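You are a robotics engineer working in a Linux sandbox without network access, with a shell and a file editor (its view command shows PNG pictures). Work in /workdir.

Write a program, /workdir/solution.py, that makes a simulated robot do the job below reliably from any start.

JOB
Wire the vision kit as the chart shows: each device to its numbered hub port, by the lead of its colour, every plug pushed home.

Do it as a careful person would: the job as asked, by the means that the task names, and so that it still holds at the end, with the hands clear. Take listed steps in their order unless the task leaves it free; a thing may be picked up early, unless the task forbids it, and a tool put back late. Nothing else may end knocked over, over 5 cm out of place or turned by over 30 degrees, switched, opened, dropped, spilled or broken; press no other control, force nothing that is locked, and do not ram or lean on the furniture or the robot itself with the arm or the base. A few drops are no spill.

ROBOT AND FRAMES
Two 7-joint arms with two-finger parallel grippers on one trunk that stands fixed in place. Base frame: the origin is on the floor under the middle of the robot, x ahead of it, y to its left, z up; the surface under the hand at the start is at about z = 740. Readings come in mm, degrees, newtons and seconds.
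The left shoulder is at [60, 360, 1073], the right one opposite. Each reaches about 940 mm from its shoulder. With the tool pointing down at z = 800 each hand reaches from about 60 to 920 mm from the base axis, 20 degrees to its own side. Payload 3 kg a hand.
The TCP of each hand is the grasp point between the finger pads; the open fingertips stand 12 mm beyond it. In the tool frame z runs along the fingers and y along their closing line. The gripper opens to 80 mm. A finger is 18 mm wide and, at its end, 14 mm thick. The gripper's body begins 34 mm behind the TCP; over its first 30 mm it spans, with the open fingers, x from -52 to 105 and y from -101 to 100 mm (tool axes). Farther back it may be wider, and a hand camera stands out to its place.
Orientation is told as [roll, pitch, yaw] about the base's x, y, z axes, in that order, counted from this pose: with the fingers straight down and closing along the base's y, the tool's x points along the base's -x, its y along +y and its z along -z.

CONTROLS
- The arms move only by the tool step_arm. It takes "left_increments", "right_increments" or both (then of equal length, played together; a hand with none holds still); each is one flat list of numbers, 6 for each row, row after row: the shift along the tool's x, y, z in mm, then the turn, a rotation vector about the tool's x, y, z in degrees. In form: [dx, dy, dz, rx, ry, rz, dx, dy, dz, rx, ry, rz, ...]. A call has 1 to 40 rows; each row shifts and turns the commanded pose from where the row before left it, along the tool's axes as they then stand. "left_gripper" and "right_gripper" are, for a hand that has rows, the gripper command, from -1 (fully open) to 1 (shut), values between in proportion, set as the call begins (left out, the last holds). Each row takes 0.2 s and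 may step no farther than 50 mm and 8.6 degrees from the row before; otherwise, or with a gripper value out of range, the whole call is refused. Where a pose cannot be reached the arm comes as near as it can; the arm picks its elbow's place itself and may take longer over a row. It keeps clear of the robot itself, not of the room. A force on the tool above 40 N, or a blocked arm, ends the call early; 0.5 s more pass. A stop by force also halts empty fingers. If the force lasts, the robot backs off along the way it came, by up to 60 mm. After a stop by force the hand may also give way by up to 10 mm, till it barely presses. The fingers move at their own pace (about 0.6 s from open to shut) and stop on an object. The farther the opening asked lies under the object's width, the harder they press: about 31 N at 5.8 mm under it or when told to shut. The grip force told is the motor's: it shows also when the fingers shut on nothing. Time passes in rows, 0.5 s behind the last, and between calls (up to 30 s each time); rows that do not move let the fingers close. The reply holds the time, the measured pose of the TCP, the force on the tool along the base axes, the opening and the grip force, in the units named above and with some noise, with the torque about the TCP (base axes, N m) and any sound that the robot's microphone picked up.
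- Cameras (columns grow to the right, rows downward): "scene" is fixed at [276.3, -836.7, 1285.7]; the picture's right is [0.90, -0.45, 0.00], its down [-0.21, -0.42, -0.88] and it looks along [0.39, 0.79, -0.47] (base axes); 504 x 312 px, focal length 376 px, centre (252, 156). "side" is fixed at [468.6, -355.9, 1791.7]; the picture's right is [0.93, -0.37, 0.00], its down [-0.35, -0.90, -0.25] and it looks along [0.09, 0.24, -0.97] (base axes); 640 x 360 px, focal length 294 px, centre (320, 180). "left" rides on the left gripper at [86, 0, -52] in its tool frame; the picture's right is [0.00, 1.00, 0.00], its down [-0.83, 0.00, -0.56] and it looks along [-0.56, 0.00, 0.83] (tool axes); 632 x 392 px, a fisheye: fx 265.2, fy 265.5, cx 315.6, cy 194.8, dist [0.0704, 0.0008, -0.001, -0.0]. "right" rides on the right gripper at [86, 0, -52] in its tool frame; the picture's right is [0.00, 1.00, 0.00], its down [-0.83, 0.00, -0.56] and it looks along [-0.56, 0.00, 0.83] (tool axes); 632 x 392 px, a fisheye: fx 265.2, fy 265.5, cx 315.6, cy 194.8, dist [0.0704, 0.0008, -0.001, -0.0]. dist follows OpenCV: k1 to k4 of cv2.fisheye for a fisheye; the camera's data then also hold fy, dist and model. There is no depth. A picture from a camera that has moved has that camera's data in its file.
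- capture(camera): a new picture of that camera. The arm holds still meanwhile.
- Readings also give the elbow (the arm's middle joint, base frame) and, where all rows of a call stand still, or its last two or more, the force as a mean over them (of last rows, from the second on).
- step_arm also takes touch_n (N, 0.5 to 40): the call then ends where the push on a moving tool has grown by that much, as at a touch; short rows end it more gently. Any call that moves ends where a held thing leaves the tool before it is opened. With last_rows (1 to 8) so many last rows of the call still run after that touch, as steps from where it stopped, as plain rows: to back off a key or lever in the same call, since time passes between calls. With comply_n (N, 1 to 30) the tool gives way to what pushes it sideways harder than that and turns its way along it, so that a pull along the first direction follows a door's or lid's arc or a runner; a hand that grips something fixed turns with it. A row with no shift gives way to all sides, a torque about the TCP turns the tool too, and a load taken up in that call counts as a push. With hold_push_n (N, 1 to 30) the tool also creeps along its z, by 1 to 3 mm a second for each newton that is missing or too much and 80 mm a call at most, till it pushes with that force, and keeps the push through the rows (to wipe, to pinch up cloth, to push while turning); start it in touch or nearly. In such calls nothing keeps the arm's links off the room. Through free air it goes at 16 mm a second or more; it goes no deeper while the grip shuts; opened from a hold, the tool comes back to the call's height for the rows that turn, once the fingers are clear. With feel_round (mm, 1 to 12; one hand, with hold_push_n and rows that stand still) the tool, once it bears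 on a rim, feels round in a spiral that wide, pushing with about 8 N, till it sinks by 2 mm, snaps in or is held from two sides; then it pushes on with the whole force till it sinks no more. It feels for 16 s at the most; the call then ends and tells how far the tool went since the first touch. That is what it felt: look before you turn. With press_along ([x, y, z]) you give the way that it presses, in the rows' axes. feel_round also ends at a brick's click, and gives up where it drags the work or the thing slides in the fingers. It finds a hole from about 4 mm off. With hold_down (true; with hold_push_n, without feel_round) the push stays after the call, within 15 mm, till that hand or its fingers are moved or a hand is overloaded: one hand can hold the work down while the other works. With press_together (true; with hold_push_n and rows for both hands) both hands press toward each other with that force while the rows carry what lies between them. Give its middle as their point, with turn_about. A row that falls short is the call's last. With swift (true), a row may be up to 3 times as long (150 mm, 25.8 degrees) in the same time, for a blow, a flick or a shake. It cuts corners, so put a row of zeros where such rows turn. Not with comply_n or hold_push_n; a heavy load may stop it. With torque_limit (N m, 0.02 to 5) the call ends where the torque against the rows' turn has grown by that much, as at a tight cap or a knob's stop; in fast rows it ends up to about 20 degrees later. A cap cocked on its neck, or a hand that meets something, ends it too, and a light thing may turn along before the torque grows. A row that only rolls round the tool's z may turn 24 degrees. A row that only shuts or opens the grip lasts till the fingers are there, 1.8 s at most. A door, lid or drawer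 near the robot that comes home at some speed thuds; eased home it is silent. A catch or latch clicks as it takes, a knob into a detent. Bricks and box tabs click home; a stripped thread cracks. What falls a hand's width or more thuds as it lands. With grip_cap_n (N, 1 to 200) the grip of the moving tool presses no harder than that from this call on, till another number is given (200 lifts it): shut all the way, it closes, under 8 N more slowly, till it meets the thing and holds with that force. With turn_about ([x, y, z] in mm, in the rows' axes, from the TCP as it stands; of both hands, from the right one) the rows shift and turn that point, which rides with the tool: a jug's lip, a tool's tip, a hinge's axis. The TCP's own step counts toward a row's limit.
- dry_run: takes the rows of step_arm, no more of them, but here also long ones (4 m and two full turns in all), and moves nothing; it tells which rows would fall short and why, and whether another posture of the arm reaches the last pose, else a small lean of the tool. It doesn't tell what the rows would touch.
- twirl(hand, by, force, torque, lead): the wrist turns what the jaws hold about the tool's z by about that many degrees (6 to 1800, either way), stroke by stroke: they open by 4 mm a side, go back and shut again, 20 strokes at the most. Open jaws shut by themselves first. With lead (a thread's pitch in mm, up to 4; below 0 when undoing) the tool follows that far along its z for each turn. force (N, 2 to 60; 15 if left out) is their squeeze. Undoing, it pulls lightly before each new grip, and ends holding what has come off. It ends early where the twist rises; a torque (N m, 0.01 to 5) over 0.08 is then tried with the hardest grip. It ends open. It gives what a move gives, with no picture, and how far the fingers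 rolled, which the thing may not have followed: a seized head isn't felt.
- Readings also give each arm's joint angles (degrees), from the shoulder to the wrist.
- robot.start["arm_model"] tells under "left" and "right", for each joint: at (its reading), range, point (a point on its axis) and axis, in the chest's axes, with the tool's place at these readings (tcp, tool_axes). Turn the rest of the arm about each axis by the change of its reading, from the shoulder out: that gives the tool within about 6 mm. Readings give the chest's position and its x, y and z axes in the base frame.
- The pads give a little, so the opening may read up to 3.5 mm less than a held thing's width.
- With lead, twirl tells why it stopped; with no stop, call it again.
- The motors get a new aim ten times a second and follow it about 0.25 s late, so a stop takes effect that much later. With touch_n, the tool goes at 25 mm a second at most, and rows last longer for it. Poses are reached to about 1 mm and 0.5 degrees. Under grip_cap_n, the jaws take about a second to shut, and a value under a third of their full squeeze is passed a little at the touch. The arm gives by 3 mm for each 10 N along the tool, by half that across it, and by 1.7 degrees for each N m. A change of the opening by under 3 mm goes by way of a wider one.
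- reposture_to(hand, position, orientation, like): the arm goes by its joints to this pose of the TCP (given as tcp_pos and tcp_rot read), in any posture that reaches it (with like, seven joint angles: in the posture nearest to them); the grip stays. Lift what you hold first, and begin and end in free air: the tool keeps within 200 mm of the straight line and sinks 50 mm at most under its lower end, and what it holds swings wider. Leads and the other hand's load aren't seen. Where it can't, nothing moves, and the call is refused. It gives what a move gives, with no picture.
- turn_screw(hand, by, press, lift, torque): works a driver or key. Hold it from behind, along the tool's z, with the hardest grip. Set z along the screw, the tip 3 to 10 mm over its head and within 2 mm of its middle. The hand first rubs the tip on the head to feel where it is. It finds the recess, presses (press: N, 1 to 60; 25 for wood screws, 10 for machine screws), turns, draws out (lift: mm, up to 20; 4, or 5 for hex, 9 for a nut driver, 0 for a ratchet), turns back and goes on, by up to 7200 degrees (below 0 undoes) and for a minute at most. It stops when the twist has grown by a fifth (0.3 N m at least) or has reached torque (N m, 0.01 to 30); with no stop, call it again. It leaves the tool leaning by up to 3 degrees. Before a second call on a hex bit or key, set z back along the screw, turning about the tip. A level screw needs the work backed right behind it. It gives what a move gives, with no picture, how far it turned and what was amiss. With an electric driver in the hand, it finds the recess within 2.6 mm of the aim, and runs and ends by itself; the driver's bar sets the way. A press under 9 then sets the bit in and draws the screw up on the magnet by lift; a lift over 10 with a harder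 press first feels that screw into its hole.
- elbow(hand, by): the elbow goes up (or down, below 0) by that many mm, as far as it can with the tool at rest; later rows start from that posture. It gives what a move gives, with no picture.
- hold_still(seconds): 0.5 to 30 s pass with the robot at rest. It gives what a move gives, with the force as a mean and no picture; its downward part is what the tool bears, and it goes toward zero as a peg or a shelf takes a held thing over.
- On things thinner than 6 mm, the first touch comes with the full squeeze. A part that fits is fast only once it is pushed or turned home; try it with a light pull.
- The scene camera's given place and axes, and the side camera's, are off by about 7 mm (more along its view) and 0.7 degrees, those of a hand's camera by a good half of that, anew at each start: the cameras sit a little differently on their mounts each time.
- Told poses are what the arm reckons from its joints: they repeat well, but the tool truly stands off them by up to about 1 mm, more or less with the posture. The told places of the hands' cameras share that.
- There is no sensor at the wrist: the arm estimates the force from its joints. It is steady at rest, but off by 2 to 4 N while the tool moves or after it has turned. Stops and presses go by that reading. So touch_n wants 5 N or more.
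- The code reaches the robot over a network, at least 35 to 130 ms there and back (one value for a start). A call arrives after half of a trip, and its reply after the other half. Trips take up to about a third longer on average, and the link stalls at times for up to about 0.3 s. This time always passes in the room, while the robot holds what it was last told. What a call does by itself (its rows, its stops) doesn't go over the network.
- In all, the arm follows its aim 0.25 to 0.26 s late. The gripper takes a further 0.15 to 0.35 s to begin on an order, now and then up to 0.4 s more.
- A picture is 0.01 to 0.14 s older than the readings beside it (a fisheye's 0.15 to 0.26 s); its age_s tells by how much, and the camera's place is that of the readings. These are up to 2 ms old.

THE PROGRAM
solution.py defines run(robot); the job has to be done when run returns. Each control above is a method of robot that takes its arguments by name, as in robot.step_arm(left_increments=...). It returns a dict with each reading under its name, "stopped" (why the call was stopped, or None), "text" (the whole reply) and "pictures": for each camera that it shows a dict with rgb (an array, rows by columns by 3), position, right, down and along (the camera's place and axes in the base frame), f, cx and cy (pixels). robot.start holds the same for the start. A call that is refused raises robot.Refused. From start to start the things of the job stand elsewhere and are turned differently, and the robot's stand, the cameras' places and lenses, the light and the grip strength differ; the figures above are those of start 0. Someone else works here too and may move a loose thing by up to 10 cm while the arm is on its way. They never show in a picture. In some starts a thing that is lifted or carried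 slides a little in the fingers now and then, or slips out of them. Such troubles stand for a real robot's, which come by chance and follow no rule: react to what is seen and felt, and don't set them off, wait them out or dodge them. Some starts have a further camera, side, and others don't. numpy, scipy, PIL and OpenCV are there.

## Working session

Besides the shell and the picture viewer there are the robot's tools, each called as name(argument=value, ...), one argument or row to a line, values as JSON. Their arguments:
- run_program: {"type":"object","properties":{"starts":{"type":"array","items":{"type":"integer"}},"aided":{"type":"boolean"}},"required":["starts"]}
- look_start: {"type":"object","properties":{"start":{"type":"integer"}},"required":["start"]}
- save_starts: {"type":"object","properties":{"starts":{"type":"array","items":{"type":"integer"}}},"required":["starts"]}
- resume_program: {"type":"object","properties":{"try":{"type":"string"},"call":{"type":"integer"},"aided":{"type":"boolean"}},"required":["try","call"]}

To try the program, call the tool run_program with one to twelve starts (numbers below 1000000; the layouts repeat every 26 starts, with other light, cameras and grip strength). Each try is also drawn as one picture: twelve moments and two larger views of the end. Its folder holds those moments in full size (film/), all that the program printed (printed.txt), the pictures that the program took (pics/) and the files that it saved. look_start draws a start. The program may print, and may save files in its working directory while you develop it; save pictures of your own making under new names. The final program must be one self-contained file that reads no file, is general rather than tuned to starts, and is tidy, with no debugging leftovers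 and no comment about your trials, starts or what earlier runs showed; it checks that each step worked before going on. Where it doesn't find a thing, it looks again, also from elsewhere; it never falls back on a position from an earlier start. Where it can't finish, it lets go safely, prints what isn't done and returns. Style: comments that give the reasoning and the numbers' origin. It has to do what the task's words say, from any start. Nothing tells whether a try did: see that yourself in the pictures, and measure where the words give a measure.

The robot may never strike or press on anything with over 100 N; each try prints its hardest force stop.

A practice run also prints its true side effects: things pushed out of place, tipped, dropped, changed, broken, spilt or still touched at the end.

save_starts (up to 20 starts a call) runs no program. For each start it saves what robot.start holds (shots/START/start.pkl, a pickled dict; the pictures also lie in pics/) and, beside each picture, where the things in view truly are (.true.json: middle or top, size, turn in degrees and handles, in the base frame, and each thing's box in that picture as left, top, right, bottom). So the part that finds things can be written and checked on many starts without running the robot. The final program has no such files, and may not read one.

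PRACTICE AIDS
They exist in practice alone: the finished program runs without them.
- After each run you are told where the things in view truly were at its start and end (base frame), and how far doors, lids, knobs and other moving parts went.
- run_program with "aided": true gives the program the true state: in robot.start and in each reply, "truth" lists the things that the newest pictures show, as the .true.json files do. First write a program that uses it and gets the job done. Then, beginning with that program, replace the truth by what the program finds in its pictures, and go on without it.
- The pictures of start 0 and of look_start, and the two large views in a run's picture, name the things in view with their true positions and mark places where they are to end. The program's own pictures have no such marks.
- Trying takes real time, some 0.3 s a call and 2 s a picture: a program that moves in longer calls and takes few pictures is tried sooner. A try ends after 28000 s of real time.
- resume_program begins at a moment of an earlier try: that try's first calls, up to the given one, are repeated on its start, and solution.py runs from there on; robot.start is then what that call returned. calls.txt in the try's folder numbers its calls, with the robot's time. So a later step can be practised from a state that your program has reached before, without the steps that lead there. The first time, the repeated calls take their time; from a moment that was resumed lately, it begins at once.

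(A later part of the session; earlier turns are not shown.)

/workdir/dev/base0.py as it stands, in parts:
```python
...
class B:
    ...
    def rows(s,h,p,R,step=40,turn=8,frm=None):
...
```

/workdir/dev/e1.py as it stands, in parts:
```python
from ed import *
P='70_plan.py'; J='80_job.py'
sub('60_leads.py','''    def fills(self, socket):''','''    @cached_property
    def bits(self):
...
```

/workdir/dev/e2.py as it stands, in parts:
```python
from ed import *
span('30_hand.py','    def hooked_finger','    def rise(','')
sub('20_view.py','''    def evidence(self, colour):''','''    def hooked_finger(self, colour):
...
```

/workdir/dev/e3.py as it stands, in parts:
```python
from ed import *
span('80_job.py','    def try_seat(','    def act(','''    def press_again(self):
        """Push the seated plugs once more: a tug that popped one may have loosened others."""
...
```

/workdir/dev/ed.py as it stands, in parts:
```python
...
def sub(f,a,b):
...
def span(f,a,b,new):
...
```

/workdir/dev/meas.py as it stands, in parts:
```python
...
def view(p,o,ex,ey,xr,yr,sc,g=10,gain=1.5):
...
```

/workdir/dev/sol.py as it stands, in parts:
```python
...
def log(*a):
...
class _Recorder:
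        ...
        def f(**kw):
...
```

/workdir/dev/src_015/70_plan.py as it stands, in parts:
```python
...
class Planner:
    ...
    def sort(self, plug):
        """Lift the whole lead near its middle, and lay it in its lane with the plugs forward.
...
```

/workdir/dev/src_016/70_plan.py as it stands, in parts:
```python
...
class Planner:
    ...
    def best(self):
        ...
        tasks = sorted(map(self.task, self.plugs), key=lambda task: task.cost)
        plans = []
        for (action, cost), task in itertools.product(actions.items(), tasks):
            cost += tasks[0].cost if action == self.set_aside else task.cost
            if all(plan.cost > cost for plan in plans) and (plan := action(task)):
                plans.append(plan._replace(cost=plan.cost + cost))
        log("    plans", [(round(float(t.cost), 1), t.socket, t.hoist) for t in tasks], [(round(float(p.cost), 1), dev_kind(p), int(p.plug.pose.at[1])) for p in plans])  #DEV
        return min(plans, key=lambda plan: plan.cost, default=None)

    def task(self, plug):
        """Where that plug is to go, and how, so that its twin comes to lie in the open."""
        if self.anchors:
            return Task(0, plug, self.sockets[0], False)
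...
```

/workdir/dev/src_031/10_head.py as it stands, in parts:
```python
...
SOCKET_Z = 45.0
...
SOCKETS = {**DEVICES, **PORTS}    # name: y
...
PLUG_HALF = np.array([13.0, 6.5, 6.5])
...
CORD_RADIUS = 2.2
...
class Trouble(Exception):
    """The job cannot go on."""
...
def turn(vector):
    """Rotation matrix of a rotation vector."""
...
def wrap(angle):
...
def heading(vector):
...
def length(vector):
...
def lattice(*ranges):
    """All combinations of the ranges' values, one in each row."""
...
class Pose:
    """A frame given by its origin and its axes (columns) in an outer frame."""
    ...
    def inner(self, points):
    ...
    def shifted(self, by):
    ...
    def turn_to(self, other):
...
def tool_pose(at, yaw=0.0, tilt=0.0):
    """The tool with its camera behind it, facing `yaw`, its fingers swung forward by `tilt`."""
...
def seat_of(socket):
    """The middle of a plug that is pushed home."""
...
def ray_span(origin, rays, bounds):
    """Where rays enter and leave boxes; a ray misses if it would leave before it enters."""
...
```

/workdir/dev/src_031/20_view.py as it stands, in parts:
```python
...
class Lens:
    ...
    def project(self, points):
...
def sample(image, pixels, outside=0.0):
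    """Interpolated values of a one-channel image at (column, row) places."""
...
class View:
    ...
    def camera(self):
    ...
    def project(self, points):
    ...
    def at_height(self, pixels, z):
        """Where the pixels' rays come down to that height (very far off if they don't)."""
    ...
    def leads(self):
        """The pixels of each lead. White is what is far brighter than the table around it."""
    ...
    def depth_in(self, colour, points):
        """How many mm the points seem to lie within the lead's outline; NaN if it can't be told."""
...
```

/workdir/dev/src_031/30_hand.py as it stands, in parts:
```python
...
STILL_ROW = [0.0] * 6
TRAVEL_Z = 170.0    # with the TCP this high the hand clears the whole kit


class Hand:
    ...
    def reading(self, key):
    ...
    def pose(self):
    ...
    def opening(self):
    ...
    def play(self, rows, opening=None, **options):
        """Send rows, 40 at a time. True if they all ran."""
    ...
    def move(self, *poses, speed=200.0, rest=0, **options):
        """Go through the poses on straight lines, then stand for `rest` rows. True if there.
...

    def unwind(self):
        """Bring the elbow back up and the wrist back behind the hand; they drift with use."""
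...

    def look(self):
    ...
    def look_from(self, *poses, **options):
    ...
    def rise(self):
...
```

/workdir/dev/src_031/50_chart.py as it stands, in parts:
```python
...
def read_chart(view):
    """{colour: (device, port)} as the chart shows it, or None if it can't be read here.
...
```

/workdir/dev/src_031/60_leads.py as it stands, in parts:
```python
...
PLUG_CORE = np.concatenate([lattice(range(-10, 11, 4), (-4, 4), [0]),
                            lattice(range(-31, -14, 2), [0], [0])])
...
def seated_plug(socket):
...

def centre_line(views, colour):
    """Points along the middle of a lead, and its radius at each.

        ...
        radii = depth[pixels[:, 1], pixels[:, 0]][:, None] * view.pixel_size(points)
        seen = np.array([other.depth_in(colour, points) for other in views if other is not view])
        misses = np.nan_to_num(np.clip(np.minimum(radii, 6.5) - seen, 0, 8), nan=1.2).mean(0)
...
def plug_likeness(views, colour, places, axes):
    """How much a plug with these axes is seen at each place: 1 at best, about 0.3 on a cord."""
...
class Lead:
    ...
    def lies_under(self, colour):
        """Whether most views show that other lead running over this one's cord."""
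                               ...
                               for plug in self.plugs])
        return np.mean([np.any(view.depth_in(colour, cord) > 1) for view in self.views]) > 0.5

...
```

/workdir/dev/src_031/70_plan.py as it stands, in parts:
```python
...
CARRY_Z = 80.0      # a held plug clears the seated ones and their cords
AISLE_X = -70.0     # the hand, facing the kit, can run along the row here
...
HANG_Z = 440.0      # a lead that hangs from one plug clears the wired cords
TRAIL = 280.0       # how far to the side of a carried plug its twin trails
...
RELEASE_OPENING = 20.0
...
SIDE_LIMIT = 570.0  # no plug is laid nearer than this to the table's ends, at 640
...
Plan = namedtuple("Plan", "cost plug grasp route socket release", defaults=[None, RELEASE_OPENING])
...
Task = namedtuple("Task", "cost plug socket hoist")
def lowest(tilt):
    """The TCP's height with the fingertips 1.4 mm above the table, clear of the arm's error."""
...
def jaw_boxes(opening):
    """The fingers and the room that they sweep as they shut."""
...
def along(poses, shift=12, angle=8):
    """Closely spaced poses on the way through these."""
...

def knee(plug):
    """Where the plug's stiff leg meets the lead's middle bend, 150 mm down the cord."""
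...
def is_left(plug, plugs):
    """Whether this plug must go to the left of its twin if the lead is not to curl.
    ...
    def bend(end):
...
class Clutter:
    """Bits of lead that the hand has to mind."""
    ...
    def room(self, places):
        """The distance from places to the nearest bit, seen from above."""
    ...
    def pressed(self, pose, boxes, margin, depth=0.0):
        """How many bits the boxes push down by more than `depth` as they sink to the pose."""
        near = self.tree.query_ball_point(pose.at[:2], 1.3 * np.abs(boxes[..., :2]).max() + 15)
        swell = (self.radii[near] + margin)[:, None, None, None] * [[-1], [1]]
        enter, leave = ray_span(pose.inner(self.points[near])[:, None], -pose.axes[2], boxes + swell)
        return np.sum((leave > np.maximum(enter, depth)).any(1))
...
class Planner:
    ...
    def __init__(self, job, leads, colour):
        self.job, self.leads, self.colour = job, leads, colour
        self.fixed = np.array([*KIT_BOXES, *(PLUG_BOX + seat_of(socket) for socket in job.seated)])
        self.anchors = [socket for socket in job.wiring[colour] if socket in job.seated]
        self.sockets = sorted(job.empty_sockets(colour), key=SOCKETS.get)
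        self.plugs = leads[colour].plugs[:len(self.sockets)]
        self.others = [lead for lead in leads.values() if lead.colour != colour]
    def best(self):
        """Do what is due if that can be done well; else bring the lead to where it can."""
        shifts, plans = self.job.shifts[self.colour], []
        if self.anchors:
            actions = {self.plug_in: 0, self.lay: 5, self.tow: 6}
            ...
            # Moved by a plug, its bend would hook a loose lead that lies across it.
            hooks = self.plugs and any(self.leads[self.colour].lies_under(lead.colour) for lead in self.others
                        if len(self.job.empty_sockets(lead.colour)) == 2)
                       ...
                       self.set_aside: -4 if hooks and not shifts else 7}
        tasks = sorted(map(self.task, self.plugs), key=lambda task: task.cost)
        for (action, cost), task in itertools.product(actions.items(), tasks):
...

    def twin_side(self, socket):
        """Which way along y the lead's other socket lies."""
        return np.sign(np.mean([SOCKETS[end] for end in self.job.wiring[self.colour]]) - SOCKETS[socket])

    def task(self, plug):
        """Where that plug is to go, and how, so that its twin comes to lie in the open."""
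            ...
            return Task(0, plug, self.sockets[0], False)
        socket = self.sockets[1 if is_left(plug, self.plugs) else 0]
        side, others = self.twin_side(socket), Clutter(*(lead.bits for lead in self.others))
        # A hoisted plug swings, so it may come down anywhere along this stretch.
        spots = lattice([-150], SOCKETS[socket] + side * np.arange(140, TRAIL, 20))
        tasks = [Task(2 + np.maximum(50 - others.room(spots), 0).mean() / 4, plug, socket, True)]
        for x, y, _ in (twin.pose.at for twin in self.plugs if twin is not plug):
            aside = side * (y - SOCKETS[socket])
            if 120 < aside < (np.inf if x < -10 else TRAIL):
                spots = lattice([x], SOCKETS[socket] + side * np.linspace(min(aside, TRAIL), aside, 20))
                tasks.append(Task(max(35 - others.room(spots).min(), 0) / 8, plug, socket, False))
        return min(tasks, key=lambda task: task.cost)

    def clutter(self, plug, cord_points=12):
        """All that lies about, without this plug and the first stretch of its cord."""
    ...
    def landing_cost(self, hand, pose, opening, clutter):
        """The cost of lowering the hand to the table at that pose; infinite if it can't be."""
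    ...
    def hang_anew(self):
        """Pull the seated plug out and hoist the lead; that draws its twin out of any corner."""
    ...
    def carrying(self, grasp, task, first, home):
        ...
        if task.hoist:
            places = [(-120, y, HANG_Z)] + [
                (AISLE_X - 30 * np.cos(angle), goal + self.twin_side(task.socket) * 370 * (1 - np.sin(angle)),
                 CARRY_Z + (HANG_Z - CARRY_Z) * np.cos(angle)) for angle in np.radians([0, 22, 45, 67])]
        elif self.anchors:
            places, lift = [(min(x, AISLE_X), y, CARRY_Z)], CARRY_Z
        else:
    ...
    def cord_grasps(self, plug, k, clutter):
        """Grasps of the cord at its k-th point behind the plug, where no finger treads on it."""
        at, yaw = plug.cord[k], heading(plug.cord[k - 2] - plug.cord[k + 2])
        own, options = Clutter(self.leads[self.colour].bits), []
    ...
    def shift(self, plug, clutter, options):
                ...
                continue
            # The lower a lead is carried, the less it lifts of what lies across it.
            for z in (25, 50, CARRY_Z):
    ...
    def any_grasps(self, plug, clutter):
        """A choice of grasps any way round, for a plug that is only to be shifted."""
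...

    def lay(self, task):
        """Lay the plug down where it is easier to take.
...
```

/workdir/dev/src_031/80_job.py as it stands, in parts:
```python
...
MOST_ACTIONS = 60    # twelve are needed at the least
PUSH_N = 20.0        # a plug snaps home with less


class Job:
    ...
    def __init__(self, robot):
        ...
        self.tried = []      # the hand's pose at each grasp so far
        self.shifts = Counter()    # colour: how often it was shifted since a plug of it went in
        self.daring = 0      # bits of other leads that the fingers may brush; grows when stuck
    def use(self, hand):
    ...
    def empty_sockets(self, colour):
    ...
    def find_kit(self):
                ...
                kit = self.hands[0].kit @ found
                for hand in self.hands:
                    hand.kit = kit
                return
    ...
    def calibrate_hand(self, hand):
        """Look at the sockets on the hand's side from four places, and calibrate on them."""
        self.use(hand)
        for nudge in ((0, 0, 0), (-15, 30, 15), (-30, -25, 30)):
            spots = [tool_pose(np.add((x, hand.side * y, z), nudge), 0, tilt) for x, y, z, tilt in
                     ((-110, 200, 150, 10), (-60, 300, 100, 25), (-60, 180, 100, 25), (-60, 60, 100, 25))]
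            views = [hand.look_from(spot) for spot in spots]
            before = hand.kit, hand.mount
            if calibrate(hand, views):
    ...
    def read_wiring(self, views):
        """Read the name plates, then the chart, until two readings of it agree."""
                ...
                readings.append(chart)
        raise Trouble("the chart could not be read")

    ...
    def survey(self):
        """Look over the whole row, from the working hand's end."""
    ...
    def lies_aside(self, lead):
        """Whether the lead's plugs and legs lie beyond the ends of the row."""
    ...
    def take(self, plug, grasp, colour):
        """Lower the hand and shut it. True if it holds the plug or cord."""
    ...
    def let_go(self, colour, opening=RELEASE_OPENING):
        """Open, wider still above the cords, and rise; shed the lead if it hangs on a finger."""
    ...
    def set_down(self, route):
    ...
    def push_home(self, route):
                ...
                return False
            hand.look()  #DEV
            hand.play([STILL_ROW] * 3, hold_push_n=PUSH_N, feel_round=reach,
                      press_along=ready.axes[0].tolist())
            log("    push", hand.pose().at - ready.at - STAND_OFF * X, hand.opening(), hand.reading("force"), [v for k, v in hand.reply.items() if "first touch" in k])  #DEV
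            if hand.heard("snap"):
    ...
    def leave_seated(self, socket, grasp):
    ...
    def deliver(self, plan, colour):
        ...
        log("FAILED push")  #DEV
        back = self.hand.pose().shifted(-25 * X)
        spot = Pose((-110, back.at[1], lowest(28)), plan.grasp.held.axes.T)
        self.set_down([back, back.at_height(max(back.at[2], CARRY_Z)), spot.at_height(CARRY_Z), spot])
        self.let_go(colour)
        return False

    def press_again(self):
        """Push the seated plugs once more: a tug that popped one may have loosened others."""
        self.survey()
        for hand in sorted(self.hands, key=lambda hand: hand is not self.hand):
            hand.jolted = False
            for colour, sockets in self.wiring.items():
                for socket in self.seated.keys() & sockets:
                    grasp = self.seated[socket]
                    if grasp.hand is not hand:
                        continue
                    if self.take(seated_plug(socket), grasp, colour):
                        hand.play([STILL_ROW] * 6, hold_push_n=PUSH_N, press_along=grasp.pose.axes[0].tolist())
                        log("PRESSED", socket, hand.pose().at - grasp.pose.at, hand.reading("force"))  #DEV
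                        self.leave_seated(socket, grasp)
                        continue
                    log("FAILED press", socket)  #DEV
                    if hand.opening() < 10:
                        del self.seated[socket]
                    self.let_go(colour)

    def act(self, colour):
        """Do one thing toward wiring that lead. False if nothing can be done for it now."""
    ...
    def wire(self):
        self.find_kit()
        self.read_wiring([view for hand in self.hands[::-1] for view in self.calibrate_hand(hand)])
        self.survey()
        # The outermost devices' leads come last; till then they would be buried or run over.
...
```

View /workdir/view/acts.png

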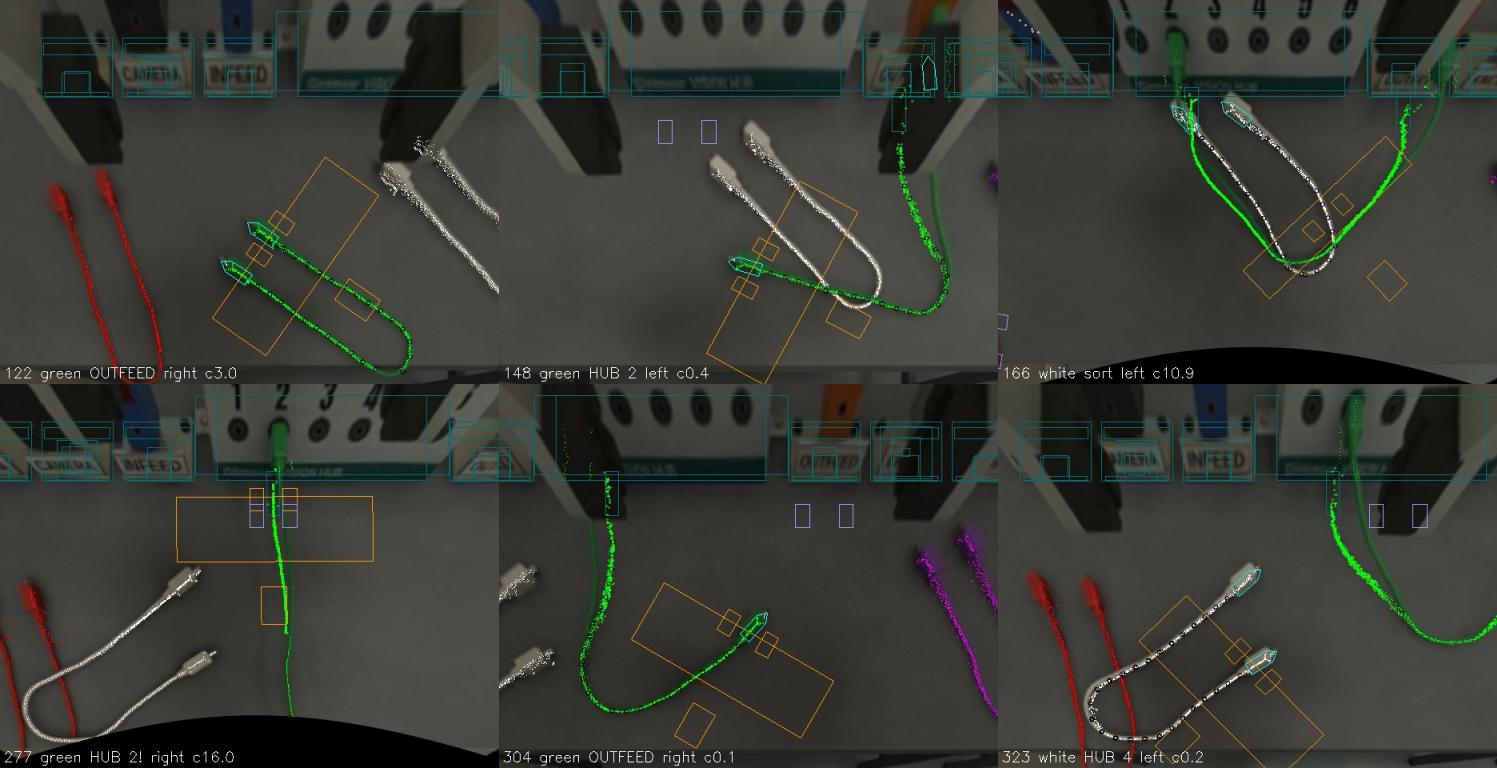

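```bash
cd /workdir/dev && cat src/40_kit.py src/50_chart.py
```

```text
# --------------------------------------------------------------------------------------------
# Finding the kit and calibrating the cameras
# --------------------------------------------------------------------------------------------

def locate_kit(views):
    """The kit's frame, to about 1 cm, in the frame that the views use. None if it isn't seen.

    The outfeed sensor is the only orange thing; the row is turned and shifted about it till
    the blue sensor, the hub's teal stripe and the encoder's teal drum fall into place too.
    """
    sensor = lattice((8, 26), (-7, 7), (40, 72))
    marks = [("orange", sensor + DEVICES["OUTFEED"] * Y), ("blue", sensor + DEVICES["INFEED"] * Y),
             ("teal", lattice([0], np.linspace(-100, 100, 11), [8])),
             ("teal", lattice((15, 43), (-14, 14), [74]) + DEVICES["ENCODER"] * Y)]
    maps = [{tint: blur(view.tinted(tint), 2) for tint, _ in marks} for view in views]
    shifts = lattice(np.arange(-24, 25, 3), np.arange(-18, 19, 3), [0])
    best, best_score = None, 0.5
    for seer in views:
        for patch in blobs(seer.tinted("orange"), 30)[:3]:
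            spot = seer.at_height(patch.mean(0).astype(int), 60.0)
            for yaw in np.arange(-60, 60.1, 1.0):
                axes = turn(yaw * Z)
                origins = spot - axes @ [17, DEVICES["OUTFEED"], 60] + shifts
                places = [(tint, origins[:, None] + points @ axes.T) for tint, points in marks]
                hits = np.array([[sample(tints[tint], view.project(points)).mean(1)
                                  for view, tints in zip(views, maps)] for tint, points in places])
                scores = (hits.max(1) + hits.mean(1)).mean(0) / 2
                if scores.max() > best_score:
                    best, best_score = Pose(origins[scores.argmax()], axes), scores.max()
    return best


def pad_edges(opening):
    """Points on the four straight edges that outline each pad, and each edge's direction."""
    points, along = [], []
    for side, edge in itertools.product((1, -1), PAD_EDGES):
        first, last = (edge + opening / 2 * Y) * [1, side, 1]
        for share in np.linspace(0.2, 0.8, 7):
            points.append(first + share * (last - first))
            along.append(side * unit(last - first))
    return np.array(points), np.array(along)


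def find_pads(views):
    """Where the black pads' edges lie in pictures taken at one opening.

    Returns the edge points in the told camera's frame, their pixels and the outward normals.
    """
    view = views[0]
    # The pads stay while the background changes, so the brightest of all views isolates them.
    image = np.log(blur(np.max([v.brightness for v in views], axis=0), 0.7) + 8)
    to_camera = view.told_camera.inverse() @ view.told_tool
    points, along = pad_edges(view.opening)
    ahead, points = to_camera.outer(points + along), to_camera.outer(points)
    normals = unit(view.lens.project(ahead) - view.lens.project(points)) @ [[0, -1], [1, 0]]
    shifts = lattice(np.arange(-12, 12.1, 0.8), np.arange(-12, 12.1, 0.8), np.arange(-20, 21, 2))
    pixels = view.lens.project(points - shifts[:, None])
    contrast = sample(image, pixels + 2 * normals) - sample(image, pixels - 2 * normals)
    pixels = pixels[np.minimum(contrast, 0.6).mean(1).argmax()]
    offsets = np.arange(-3.5, 3.6, 0.25)
    profiles = np.exp(sample(image, pixels[:, None] + offsets[:, None] * normals[:, None]))
    rise = np.maximum(np.gradient(profiles, axis=1), 0) ** 2 + 1e-9
    return points, pixels + normals * (rise @ offsets / rise.sum(1))[:, None], normals


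def find_socket(view, socket, within):
    """The pixel of an empty socket's middle, looked for within so many mm; None if not seen."""
    scale = 3    # pixels per mm
    centre = np.array([0, SOCKETS[socket], SOCKET_Z])
    if unit(centre - view.camera.at)[0] < 0.6:
        return None
    # A black hole of 3 mm radius in a metal rim; the hub's ports have a dark ring around that.
    reach, shades = (11, [0, 0.6, 0.2, 1]) if socket in PORTS else (6, [0, 1, 0.8, 0.8])
    radius = np.hypot(*np.mgrid[(slice(-reach * scale, reach * scale + 1),) * 2]) / scale
    pattern = blur(np.take(shades, np.digitize(radius, [3, 4, 8.5])), 0.5 * scale)
    half = within + reach
    face = view.flattened(centre + half * (Y + Z), -Y / scale, -Z / scale,
                          (2 * half * scale + 1,) * 2)
    match = cv2.matchTemplate(face, pattern, cv2.TM_CCOEFF_NORMED)
    fine = cv2.resize(match, None, fx=5, fy=5, interpolation=cv2.INTER_CUBIC)
    _, score, _, peak = cv2.minMaxLoc(blur(fine, 3))
    right, down = (np.array(peak) - 2) / 5 / scale - within
    return view.project(centre - right * Y - down * Z) if score > 0.7 else None


def calibrate(hand, views):
    """Fit the camera's mount and the kit's frame to the pads and the sockets. True if they fit.

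    The pads tie the camera to the fingers; the sockets, seen from several places, fix its
    angles and the kit's place.
    """
    pad_points, pad_pixels, normals = find_pads(views)
    for within in (14, 4):
        seen = [(view, [0, SOCKETS[socket], SOCKET_Z], pixel)
                for view in views for socket in SOCKETS
                if (pixel := find_socket(view, socket, within)) is not None]
        if len(seen) < 8:
            return False

        def frames(v, kit=hand.kit):
            return Pose(v[:3], turn(v[3:6])), kit @ Pose(v[6:9], turn([v[9], 0, v[10]]))

        def errors(v):
            mount, kit = frames(v)
            sockets = [hand.lens.project((view.told_camera @ mount).inner(kit.outer(at))) - pixel
                       for view, at, pixel in seen]
            pads = ((hand.lens.project(mount.inner(pad_points)) - pad_pixels) * normals).sum(1)
            # The mount's angles are off by about 0.4 degrees, and the table is level.
            return np.concatenate([*sockets, pads, v[3:6], 3 * v[9:10]])

        fit = least_squares(errors, np.zeros(11), loss="soft_l1", f_scale=0.4)
        hand.mount, hand.kit = frames(fit.x)
    sockets, pads = np.split(np.abs(fit.fun[:-4]), [2 * len(seen)])
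    log("calibrated", hand.name, len(seen), fit.x[:6], hand.kit.at, Pose().turn_to(hand.kit), np.median(sockets), np.median(pads))  #DEV
    return np.median(sockets) < 0.5 and np.median(pads) < 0.5


# --------------------------------------------------------------------------------------------
# Reading the chart
# --------------------------------------------------------------------------------------------

# The chart's type is a bold Helvetica. OpenCV's letters are near enough once they have its
# widths, but its digits are not, so they are given as strokes: x, y pairs, 100 high.
LETTER_WIDTHS = {" ": 20, "I": 20, "L": 68, "F": 70, "E": 76, "T": 78, "A": 92, "O": 95, "M": 96}
DIGIT_STROKES = {
    "1": (10, 24, 36, 8, 36, 92, 8, 92, 62, 92),
    "2": (9, 27, 15, 14, 33, 8, 51, 13, 57, 28, 48, 46, 18, 72, 8, 92, 60, 92),
    "3": (9, 22, 33, 8, 50, 13, 55, 30, 30, 48, 50, 54, 58, 70, 51, 87, 30, 92, 8, 76),
    "4": (48, 92, 48, 8, 6, 72, 62, 72),
    "5": (57, 8, 15, 8, 11, 48, 33, 39, 52, 47, 58, 66, 51, 85, 30, 92, 8, 78),
    "6": (55, 19, 38, 8, 19, 14, 9, 48, 14, 80, 34, 92, 53, 84, 58, 66, 52, 48, 36, 43, 12, 56)}


def printed(text):
    """The text as the chart would print it."""
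    line = []
    for character in text:
        if character in DIGIT_STROKES:
            stroke = np.int32(DIGIT_STROKES[character]).reshape(-1, 2)
            glyph = cv2.polylines(np.zeros((100, 67), np.uint8), [stroke], False, 1, 17)
        else:
            glyph = cv2.putText(np.zeros((160, 160), np.uint8), character, (20, 120),
                                cv2.FONT_HERSHEY_SIMPLEX, 4, 1, 17)
            left, top, width, height = cv2.boundingRect(glyph)
            glyph = cv2.resize(glyph[top:top + height + 1, left:left + width + 1],
                               (LETTER_WIDTHS.get(character, 83), 100))
        line += [glyph, np.zeros((100, 13), np.uint8)]
    return np.hstack(line)


def lettering(ink):
    """A line of print, cut to its ink and brought to one size."""
    def extent(profile, share):
        inked = np.flatnonzero(profile >= share * profile.max())
        return slice(inked[0], inked[-1] + 1)

    ink = ink[extent(ink.mean(1), 0.4)]
    ink = ink[:, extent(ink.max(0), 0.55)]
    return cv2.resize(ink.astype(np.float32), (100, 20), interpolation=cv2.INTER_AREA)


def read_words(fields, words):
    """Which of the words each field of dark print shows, and how well they match (up to 1).

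    The match is 0 if two fields could about as well be read the other way round.
    """
    def likeness(line, model):
        # The last character counts as much as the whole: only it tells HUB 3 from HUB 5.
        return np.mean([cv2.matchTemplate(np.pad(line, 2)[:, first:], model[:, first:],
                                          cv2.TM_CCOEFF_NORMED).max() for first in (0, 80)])

    lines = [lettering(np.clip(0.88 - field / (np.percentile(field, 85) + 1), 0, 1))
             for field in fields]
    models = [blur(lettering(printed(word)), 1) for word in words]
    match = np.array([[likeness(line, model) for model in models] for line in lines])
    order = linear_sum_assignment(-match)[1]
    chosen = np.diag(match[:, order])
    loss = chosen[:, None] - match[:, order]
    margin = (loss + loss.T + np.eye(len(words))).min()
    if chosen.mean() > 0.65: log("read", order, chosen.mean(), margin)  #DEV
    return [words[k] for k in order], chosen.mean() * (margin > 0.08)


def read_plates(views):
    """{name on a plate: the socket above that plate}, or None if they can't be read."""
    fields = []
    for y in DEVICES.values():
        view = min(views, key=lambda view, y=y: length(view.camera.at - y * Y))
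        # The print is 56 mm wide and runs from 10 to 22 mm above the table.
        fields.append(view.flattened(np.array([0, y + 30, 23.5]), -Y / 4, -Z / 4, (240, 60)))
    names, match = read_words(fields, list(DEVICES))
    return dict(zip(names, DEVICES)) if match > 0.55 else None


def chart_bars(view):
    """Both ends of each coloured lead drawn on the chart, top one first.

    They are given on an upright plane 1 mm before the camera, where straight lines are straight.
    """
    bars = {}
    for colour in COLOURS:
        if colour not in TINTS:
            continue
        for patch in blobs(widened(view.tinted(colour), 2), 150):
            rays = view.rays(patch[view.tinted(colour)[patch[:, 1], patch[:, 0]]])
            flat = rays[:, 1:] / np.maximum(rays[:, :1], 0.1)
            _, (long, wide), (along, _) = np.linalg.svd(flat - flat.mean(0), full_matrices=False)
            behind_kit = view.at_height(patch, 0.0)[:, 0].min() > 120
            if behind_kit and long > 6 * wide and abs(along[0]) > 0.8:
                along = along * np.sign(-along[0])
                ends = np.percentile((flat - flat.mean(0)) @ along, [1, 99])
                bars[colour] = flat.mean(0) + ends[:, None] * along
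                break
    return dict(sorted(bars.items(), key=lambda bar: -bar[1][:, 1].mean()))


def read_chart(view):
    """{colour: (device, port)} as the chart shows it, or None if it can't be read here.

    Each row holds a device's name, a drawn lead and a port. The five coloured leads give the
    chart's perspective; the white one has no tint, so its row is tried in every place.
    """
    bars = chart_bars(view)
    if len(bars) < len(COLOURS) - 1:
        return None
    best, best_match = None, 0.7
    for white_row in range(len(COLOURS)):
        colours = list(bars)
        colours.insert(white_row, "white")
        ends = [(end, colours.index(colour)) for colour in bars for end in (0.0, 1.0)]
        warp, _ = cv2.findHomography(np.array(ends), np.concatenate(list(bars.values())))
        if warp is None:
            continue

        def column(left, right, warp=warp):
            """Every row's field between these places, counted in lengths of the drawn lead."""
            for row in range(len(COLOURS)):
                grid = np.meshgrid(np.arange(left, right, 0.004), row + np.arange(-0.62, 0.3, 0.02))
                flat = cv2.perspectiveTransform(np.dstack(grid), warp)
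                yield sample(view.brightness, view.project(view.camera.at + np.insert(flat, 0, 1, 2)))

        if white_row == 2: view.fields = list(column(-0.85, -0.04)) + list(column(1.04, 1.68))  #DEV
        devices, device_match = read_words(column(-0.85, -0.04), list(DEVICES))
        ports, port_match = read_words(column(1.04, 1.68), list(PORTS))
        if min(device_match, port_match) > best_match:
            best = dict(zip(colours, zip(devices, ports)))
            best_match = min(device_match, port_match)
    return best
```

```bash
cd /workdir/dev && cat src/*.py | grep -v '#DEV$' > /tmp/f.py; awk 'length>100{print FNR": "length}' /tmp/f.py | tr '\n' ' '; python3 -m pyflakes /tmp/f.py; python3 -m pycodestyle --version; python3 - <<'E'
import re,ast
t=open('/tmp/f.py').read()
names=set()
for n in ast.walk(ast.parse(t)):
    if isinstance(n,(ast.FunctionDef,ast.ClassDef)): names.add(n.name)
    if isinstance(n,ast.Name) and isinstance(n.ctx,ast.Store): names.add(n.id)
    if isinstance(n,ast.Attribute) and isinstance(n.ctx,ast.Store): names.add(n.attr)
print([n for n in names if len(re.findall(r'\b'+n+r'\b',t))<2])
E
```

```text
203: 108 474: 101 754: 102 769: 102 801: 104 824: 101 863: 101 908: 107 930: 105 956: 102 1005: 102 1014: 108 1033: 101 1063: 110 1076: 105 1090: 104 1126: 103 1197: 110 1198: 104 1208: 111 1235: 102 1274: 104 1281: 115 1308: 103 1416: 106 1434: 103 1438: 106 1537: 101 1602: 102 1617: 111 1627: 101 ['__matmul__']
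python3.13: No module named pyflakes
python3.13: No module named pycodestyle
```

```bash
cd /workdir/dev && python3 - <<'E'
from ed import *
span('70_plan.py','''        shifts, plans = self.job.shifts[self.colour], []
''','''        tasks = sorted(map(self.task''','''        plans = []
        if self.anchors:
            actions = {self.plug_in: 0, self.lay: 5, self.tow: 6}
            if plan := self.hang_anew():
                plans.append(plan._replace(cost=16 - 3 * self.shifts))
        elif self.colour in self.job.in_the_way:
            actions = {self.set_aside: 0, self.tow: 5, self.lay: 6}
        else:
            actions = {self.plug_in: 0, self.draw_out: 4, self.lay: 5, self.tow: 6,
                       self.set_aside: self.lifting_cost()}
''')
sub('70_plan.py','''    def twin_side(self, socket):
        """Which way along y the lead's other socket lies."""
        return np.sign(np.mean([SOCKETS[end] for end in self.job.wiring[self.colour]]) - SOCKETS[socket])
''','''    def lifting_cost(self):
        """The cost of setting aside the lead whose turn it is, by what lies across it."""
        loose_ends = [len(self.job.empty_sockets(other.colour))
                      for other in self.others if self.plugs and self.lead.lies_under(other.colour)]
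        if 0 in loose_ends:
            return 15    # lifted, its bend would hook the wired cord and pull that out
        if 2 in loose_ends and not self.shifts:
            return -4    # dragged by a plug, its bend would take the loose lead along
        return 7 + 2 * self.shifts

    def twin_side(self, socket):
        """Which way along y the lead's other socket lies."""
        return np.sign(sum(SOCKETS[end] - SOCKETS[socket] for end in self.job.wiring[self.colour]))
''')
sub('70_plan.py','''        self.job, self.leads, self.colour = job, leads, colour
''','''        self.job, self.colour = job, colour
        self.lead, self.shifts = leads[colour], job.shifts[colour]
''')
t=open('src/70_plan.py').read()
t=t.replace('self.leads[self.colour]','self.lead').replace('self.job.shifts[self.colour]','self.shifts').replace('self.plugs = leads[colour].plugs','self.plugs = self.lead.plugs')
open('src/70_plan.py','w').write(t)
span('80_job.py','''        back = self.hand.pose().shifted(-25 * X)
''','''        self.let_go(colour)
        return False''','''        if self.hand.opening() > 1:
            back = self.hand.pose().shifted(-25 * X)
            spot = Pose((-110, back.at[1], lowest(28)), plan.grasp.held.axes.T)
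            height = max(back.at[2], TRAVEL_Z)
            self.set_down([back, back.at_height(height), spot.at_height(height),
                           spot.at_height(40), spot])
''')
E
cat src/*.py | grep -v '#DEV$' | awk 'length>100'
```

```text
    sizes = (np.ptp(boxes, axis=1) @ np.abs(own @ axes.T))[:, None] + np.ptp(fixed, axis=1) @ np.abs(axes.T)
        return ran and length(self.pose().at - last.at) < 6 and length(self.pose().turn_to(last)) < 3
                yield sample(view.brightness, view.project(view.camera.at + np.insert(flat, 0, 1, 2)))
BODY_CORNERS = (lattice(*[(-1, 1)] * 3)[:, None] * (PLUG_HALF - 1.5 + 1.5 * np.eye(3))).reshape(-1, 3)
        crest = (depth > 0.6) & (depth > cv2.morphologyEx(depth, cv2.MORPH_OPEN, np.ones((3, 3))) + 0.3)
        seen = np.array([view.depth_in(colour, places[:, None] + points @ axes.T) for view in views])
    lying = next((z for z in (PLUG_HALF[2], SOCKET_Z) if -9 < v[2] - z < 6 and abs(v[4]) < 10), None)
        depths = np.array([view.depth_in(self.colour, seat_of(socket) + PLUG_CORE) for view in self.views])
                found.append((plug_likeness(self.views, self.colour, pose.at[None], pose.axes)[0], pose))
LANES = {340: ((0, 535), (-250, 535)), 255: ((-50, 290), (-255, 425)), 170: ((-50, 120), (-255, 255))}
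            score += (wrap(heading(plug.pose.axes[:, 0]) - heading(twin.pose.axes[:, 0])) - bend(twin)
    return np.column_stack([points, np.where(length(points - plug.pose.at) < 8, PLUG_HALF[1], CORD_RADIUS)])
        enter, leave = ray_span(pose.inner(self.points[near])[:, None], -pose.axes[2], boxes + swell)
                spots = lattice([x], SOCKETS[socket] + side * np.linspace(min(aside, TRAIL), aside, 20))
            cost += self.landing_cost(hand, pose, opening, clutter) + 0.3 * (hand is not self.job.hand)
                (AISLE_X - 30 * np.cos(angle), goal + self.twin_side(task.socket) * 370 * (1 - np.sin(angle)),
                 CARRY_Z + (HANG_Z - CARRY_Z) * np.cos(angle)) for angle in np.radians([0, 22, 45, 67])]
        return Plan(grasp.cost, task.plug, grasp, [*first, *way, ready.at_height(CARRY_Z), ready], task.socket)
            axes = turn((across - heading(plug.cord[k - 2] - plug.cord[k + 2])) * Z) @ grasp.pose.axes
        wired = Clutter(*(lead.bits for lead in self.others if not self.job.empty_sockets(lead.colour)))
                    wired.pressed(pose.at_height(0), jaw_boxes(4), 0.0) > 2 for pose in along([grasp.pose, goal])):
        return self.shift(plug, clutter, [(grasp.cost / 2, grasp, (np.sign(y) * SIDE_LIMIT - y) * Y, 0)
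                     ((-110, 200, 150, 10), (-60, 300, 100, 25), (-60, 180, 100, 25), (-60, 60, 100, 25))]
            for x, y, z in ((0, 70, 290), (0, 20, 300), (-40, 130, 310), (30, 50, 320), (-70, 0, 300)):
                    self.wiring = {colour: (plates[name], port) for colour, (name, port) in chart.items()}
        if not (hand.move(pose.shifted(22 * up), speed=70) and hand.move(pose, speed=25, touch_n=9)):
                        hand.play([STILL_ROW] * 6, hold_push_n=PUSH_N, press_along=grasp.pose.axes[0].tolist())
        if colour in self.in_the_way and (self.lies_aside(leads[colour]) or self.shifts[colour] > 5):
```

```bash
cd /workdir/dev && python3 - <<'E'
from ed import *
sub('10_head.py','''    sizes = (np.ptp(boxes, axis=1) @ np.abs(own @ axes.T))[:, None] + np.ptp(fixed, axis=1) @ np.abs(axes.T)
    return (apart - sizes / 2).max(-1).min()''','''    own_sizes = np.ptp(boxes, axis=1) @ np.abs(own @ axes.T)
    fixed_sizes = np.ptp(fixed, axis=1) @ np.abs(axes.T)
    return (apart - (own_sizes[:, None] + fixed_sizes) / 2).max(-1).min()''')
sub('30_hand.py','''        return ran and length(self.pose().at - last.at) < 6 and length(self.pose().turn_to(last)) < 3''','''        reached = self.pose()
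        return ran and length(reached.at - last.at) < 6 and length(reached.turn_to(last)) < 3''')
sub('50_chart.py','''                flat = cv2.perspectiveTransform(np.dstack(grid), warp)
                yield sample(view.brightness, view.project(view.camera.at + np.insert(flat, 0, 1, 2)))''','''                rays = np.insert(cv2.perspectiveTransform(np.dstack(grid), warp), 0, 1, 2)
                yield sample(view.brightness, view.project(view.camera.at + rays))''')
sub('60_leads.py','''BODY_CORNERS = (lattice(*[(-1, 1)] * 3)[:, None] * (PLUG_HALF - 1.5 + 1.5 * np.eye(3))).reshape(-1, 3)''','''BODY_CORNERS = np.vstack([signs * (PLUG_HALF - 1.5 + 1.5 * np.eye(3))
                          for signs in itertools.product((-1, 1), repeat=3)])''')
sub('60_leads.py','''        crest = (depth > 0.6) & (depth > cv2.morphologyEx(depth, cv2.MORPH_OPEN, np.ones((3, 3))) + 0.3)''','''        crest = (depth > 0.6) & (cv2.morphologyEx(depth, cv2.MORPH_TOPHAT, np.ones((3, 3))) > 0.3)''')
sub('60_leads.py','''        seen = np.array([view.depth_in(colour, places[:, None] + points @ axes.T) for view in views])''','''        seen = depths_in(views, colour, places[:, None] + points @ axes.T)''')
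sub('60_leads.py','''        seen = np.array([other.depth_in(colour, points) for other in views if other is not view])''','''        seen = depths_in([other for other in views if other is not view], colour, points)''')
sub('60_leads.py','''def centre_line(views, colour):''','''def depths_in(views, colour, points):
    return np.array([view.depth_in(colour, points) for view in views])


def centre_line(views, colour):''')
sub('60_leads.py','''    lying = next((z for z in (PLUG_HALF[2], SOCKET_Z) if -9 < v[2] - z < 6 and abs(v[4]) < 10), None)
    if lying:
        v[2], v[4] = lying, 0
''','''    lying = None
    for z in (PLUG_HALF[2], SOCKET_Z):
        if -9 < v[2] - z < 6 and abs(v[4]) < 10:
            lying, v[2], v[4] = z, z, 0
''')
sub('60_leads.py','''        depths = np.array([view.depth_in(self.colour, seat_of(socket) + PLUG_CORE) for view in self.views])''','''        depths = depths_in(self.views, self.colour, seat_of(socket) + PLUG_CORE)''')
sub('60_leads.py','''        return np.mean([np.any(view.depth_in(colour, cord) > 1) for view in self.views]) > 0.5''','''        return (depths_in(self.views, colour, cord) > 1).any(1).mean() > 0.5''')
sub('60_leads.py','''                found.append((plug_likeness(self.views, self.colour, pose.at[None], pose.axes)[0], pose))''','''                score, = plug_likeness(self.views, self.colour, pose.at[None], pose.axes)
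                found.append((score, pose))''')
sub('70_plan.py','''LANES = {340: ((0, 535), (-250, 535)), 255: ((-50, 290), (-255, 425)), 170: ((-50, 120), (-255, 255))}''','''LANES = {340: ((0, 535), (-250, 535)),
         255: ((-50, 290), (-255, 425)),
         170: ((-50, 120), (-255, 255))}''')
sub('70_plan.py','''            score += (wrap(heading(plug.pose.axes[:, 0]) - heading(twin.pose.axes[:, 0])) - bend(twin)
                      + 40 * np.sign((plug.pose.at - twin.pose.at) @ left))''','''            splay = wrap(heading(plug.pose.axes[:, 0]) - heading(twin.pose.axes[:, 0]))
            score += splay - bend(twin) + 40 * np.sign((plug.pose.at - twin.pose.at) @ left)''')
sub('70_plan.py','''    return np.column_stack([points, np.where(length(points - plug.pose.at) < 8, PLUG_HALF[1], CORD_RADIUS)])''','''    radii = np.where(length(points - plug.pose.at) < 8, PLUG_HALF[1], CORD_RADIUS)
    return np.column_stack([points, radii])''')
sub('70_plan.py','''        swell = (self.radii[near] + margin)[:, None, None, None] * [[-1], [1]]
        enter, leave = ray_span(pose.inner(self.points[near])[:, None], -pose.axes[2], boxes + swell)''','''        swollen = boxes + (self.radii[near] + margin)[:, None, None, None] * [[-1], [1]]
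        enter, leave = ray_span(pose.inner(self.points[near])[:, None], -pose.axes[2], swollen)''')
span('70_plan.py','''        socket = self.sockets[1 if is_left''','''        return min(tasks, key=lambda task: task.cost)

    def clutter''','''        socket = self.sockets[1 if is_left(plug, self.plugs) else 0]
        goal, side = SOCKETS[socket], self.twin_side(socket)
        others = Clutter(*(lead.bits for lead in self.others))
        # A hoisted plug swings, so it may come down anywhere along this stretch.
        spots = lattice([-150], goal + side * np.arange(140, TRAIL, 20))
        tasks = [Task(2 + np.maximum(50 - others.room(spots), 0).mean() / 4, plug, socket, True)]
        for x, y, _ in (twin.pose.at for twin in self.plugs if twin is not plug):
            aside = side * (y - goal)
            if 120 < aside < (np.inf if x < -10 else TRAIL):
                spots = lattice([x], goal + side * np.linspace(min(aside, TRAIL), aside, 20))
                tasks.append(Task(max(35 - others.room(spots).min(), 0) / 8, plug, socket, False))
''')
sub('70_plan.py','''            cost += self.landing_cost(hand, pose, opening, clutter) + 0.3 * (hand is not self.job.hand)
''','''            cost += self.landing_cost(hand, pose, opening, clutter)
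            cost += 0.3 * (hand is not self.job.hand)
''')
span('70_plan.py','''            places = [(-120, y, HANG_Z)] + [''','''        elif self.anchors:
            places, lift''','''            arc, side = np.radians([0, 22, 45, 67]), self.twin_side(task.socket)
            places = [(-120, y, HANG_Z), *zip(AISLE_X - 30 * np.cos(arc),
                                              goal + side * 370 * (1 - np.sin(arc)),
                                              CARRY_Z + (HANG_Z - CARRY_Z) * np.cos(arc))]
''')
sub('70_plan.py','''        return Plan(grasp.cost, task.plug, grasp, [*first, *way, ready.at_height(CARRY_Z), ready], task.socket)''','''        route = [*first, *way, ready.at_height(CARRY_Z), ready]
        return Plan(grasp.cost, task.plug, grasp, route, task.socket)''')
sub('70_plan.py','''            axes = turn((across - heading(plug.cord[k - 2] - plug.cord[k + 2])) * Z) @ grasp.pose.axes''','''            axes = turn((across - cord_heading(plug, k)) * Z) @ grasp.pose.axes''')
sub('70_plan.py','''at, yaw = plug.cord[k], heading(plug.cord[k - 2] - plug.cord[k + 2])''','''at, yaw = plug.cord[k], cord_heading(plug, k)''')
sub('70_plan.py','''def knee(plug):''','''def cord_heading(plug, k):
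    """The way toward the plug at the k-th point of its cord."""
    return heading(plug.cord[k - 2] - plug.cord[k + 2])


def knee(plug):''')
span('70_plan.py','''        wired = Clutter(*(lead.bits''','''            # The lower a lead is carried''','''        wired = Clutter(*(lead.bits for lead in self.others
                          if not self.job.empty_sockets(lead.colour)))
        for cost, grasp, shift, angle in sorted(options, key=lambda option: option[0]):
            goal = Pose(grasp.pose.at + shift, turn(angle * Z) @ grasp.pose.axes)
            if cost + self.landing_cost(grasp.hand, goal, RELEASE_OPENING, clutter) == np.inf:
                continue
            # A cord that is towed across a wired one may scoop it up and pull its plugs out.
            crossed = (wired.pressed(pose.at_height(0), jaw_boxes(4), 0.0) > 2
                       for pose in along([grasp.pose, goal]))
            if not (grasp.held or self.job.daring) and any(crossed):
                continue
''')
span('70_plan.py','''        return self.shift(plug, clutter, [(grasp.cost / 2, grasp, (np.sign(y)''','''    def lay(''','''        shift = (np.sign(y) * SIDE_LIMIT - y) * Y
        return self.shift(plug, clutter, [(grasp.cost / 2, grasp, shift, 0)
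                                          for grasp in self.any_grasps(plug, clutter)])

''')
span('80_job.py','''        self.use(hand)
        for nudge in''','''            before = hand.kit, hand.mount''','''        self.use(hand)
        spots = [tool_pose((-110, hand.side * 200, 150), 0, 10),
                 *(tool_pose((-60, hand.side * y, 100), 0, 25) for y in (300, 180, 60))]
        for nudge in ((0, 0, 0), (-15, 30, 15), (-30, -25, 30)):
            views = [hand.look_from(spot.shifted(nudge)) for spot in spots]
''')
span('80_job.py','''        for hand in self.hands:
            for x, y, z in ((0, 70, 290)''','''        raise Trouble("the chart could not be read")''','''        # The chart leans back behind the hub; from these spots above the hub it fills the view.
        spots = (0, 70, 290), (0, 20, 300), (-40, 130, 310), (30, 50, 320), (-70, 0, 300)
        for hand, (x, y, z) in itertools.product(self.hands, spots):
            self.use(hand).rise()
            chart = read_chart(hand.look_from(tool_pose((x, hand.side * y, z), 0, 45)))
            if chart and chart in readings:
                return {colour: (plates[name], port) for colour, (name, port) in chart.items()}
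            readings.append(chart)
''')
sub('80_job.py','''        self.read_wiring([view for hand in self.hands[::-1] for view in self.calibrate_hand(hand)])
''','''        views = [view for hand in self.hands[::-1] for view in self.calibrate_hand(hand)]
        self.wiring = self.read_wiring(views)
''')
sub('80_job.py','''        if not (hand.move(pose.shifted(22 * up), speed=70) and hand.move(pose, speed=25, touch_n=9)):
            log("    blocked at", hand.pose().at - pose.at, hand.reading("force"))  #DEV
            if length(hand.pose().at - pose.at) > 2.5:
                return False
''','''        if hand.move(pose.shifted(22 * up), speed=70):
            hand.move(pose, speed=25, touch_n=9)
        if length(hand.pose().at - pose.at) > 2.5:
            log("    blocked at", hand.pose().at - pose.at, hand.reading("force"))  #DEV
            return False
''')
span('80_job.py','''        self.survey()
        for hand in sorted(self.hands''','''    def act(self, colour):''','''        self.survey()
        colours = {socket: colour for colour, sockets in self.wiring.items() for socket in sockets}
        for socket, grasp in sorted(self.seated.items(), key=lambda seat: seat[1].hand.side):
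            if self.take(seated_plug(socket), grasp, colours[socket]):
                self.hand.push(rows=6)
                log("PRESSED", socket, self.hand.pose().at - grasp.pose.at, self.hand.reading("force"))  #DEV
                self.leave_seated(socket, grasp)
                continue
            log("FAILED press", socket)  #DEV
            if self.hand.opening() < 10:
                del self.seated[socket]
            self.let_go(colours[socket])
        for hand in self.hands:
            hand.jolted = False

''')
sub('80_job.py','''            hand.play([STILL_ROW] * 3, hold_push_n=PUSH_N, feel_round=reach,
                      press_along=ready.axes[0].tolist())
''','''            hand.push(rows=3, feel_round=reach)
''')
sub('80_job.py','''PUSH_N = 20.0        # a plug snaps home with less
''','')
sub('30_hand.py','''TRAVEL_Z = 170.0    # with the TCP this high the hand clears the whole kit
''','''TRAVEL_Z = 170.0    # with the TCP this high the hand clears the whole kit
PUSH_N = 20.0       # ample for a plug, and half of what stops the arm
''')
sub('30_hand.py','''    def unwind(self):''','''    def push(self, rows, **options):
        """Press toward the sockets for so many rows."""
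        self.play([STILL_ROW] * rows, hold_push_n=PUSH_N,
                  press_along=self.pose().axes[0].tolist(), **options)

    def unwind(self):''')
sub('80_job.py','''        if colour in self.in_the_way and (self.lies_aside(leads[colour]) or self.shifts[colour] > 5):
''','''        given_up = self.shifts[colour] > 5
        if colour in self.in_the_way and (self.lies_aside(leads[colour]) or given_up):
''')
sub('80_job.py','''            hand.look()  #DEV
''','')
E
cat src/*.py | grep -v '#DEV$' | awk 'length>100'; ./build.sh dev/x1.py; grep -h "down" ../runs/031_*/log.txt | python3 -c "
import sys,re,numpy as np
v=np.array([[float(x) for x in re.search(r'down \[(.*?)\]',l)[1].split()] for l in sys.stdin]); print(len(v), np.abs(v).max(0), np.sort(np.linalg.norm(v,axis=1))[-5:])"; cat t_plan.py
```

```text
189 [1.4 1.2 1.5] [1.39283883 1.42828569 1.47986486 1.51657509 1.57797338]
import sys,sol as S,numpy as np,time
from replay import *
S._OUT='/tmp/'
for run in sys.argv[1:]:
    r=Replay(run,56); j=S.Job(r); L=S.log; S.log=lambda *a:None
    j.find_kit(); j.read_wiring([v for h in j.hands[::-1] for v in j.calibrate_hand(h)])
    scans={}
    for y in j.hand.side*np.array([310,105,-105,-310]): scans[y]=j.scan(-70,y)
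    j.in_the_way={'yellow','blue'}
    for c,y in (('yellow',105),('blue',-105),('green',105),('red',310),('purple',-310)):
        scans[y][c].plugs; S.log=lambda *a:print(run,c,*a); t=time.time()
        if scans[y][c].plugs: S.Planner(j,scans[y],c).best()
        S.log=lambda *a:None
```

```bash
cd /workdir/dev && sed -i 's/j.read_wiring(\[v for h in j.hands\[::-1\] for v in j.calibrate_hand(h)\])/j.wiring=j.read_wiring([v for h in j.hands[::-1] for v in j.calibrate_hand(h)])/' t_plan.py && timeout 500 python3 t_plan.py 031_start26001 | cut -c1-200; python3 -c "
print([26*(5000+1237*i)+l for i,l in enumerate((3,4,10,20,22,24,25,0,5,6,11,12))])"
```

```text
031_start26001 yellow       sort 34 90.0
031_start26001 yellow     plans [(2.4, 'LIGHT A', False), (9.6, 'HUB 1', True)] [(2.9, 'sort', 130)]
031_start26001 blue       sort 33 -90.0
031_start26001 blue       sort 34 90.0
031_start26001 blue     plans [(0.0, 'LIGHT B', False), (8.2, 'HUB 6', True)] [(1.1, 'sort', -204), (0.3, 'sort', -162)]
031_start26001 green     plans [(0.0, 'OUTFEED', False), (11.4, 'HUB 2', True)] [(0.2, 'OUTFEED', 143)]
031_start26001 red     plans [(0.0, 'HUB 3', False), (10.7, 'CAMERA', True)] [(0.3, 'HUB 3', 305)]
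031_start26001 purple     plans [(0.0, 'HUB 5', False), (11.4, 'ENCODER', True)] [(0.1, 'HUB 5', -273)]
[130003, 162166, 194334, 226506, 258670, 290834, 322997, 355134, 387301, 419464, 451631, 483794]
```

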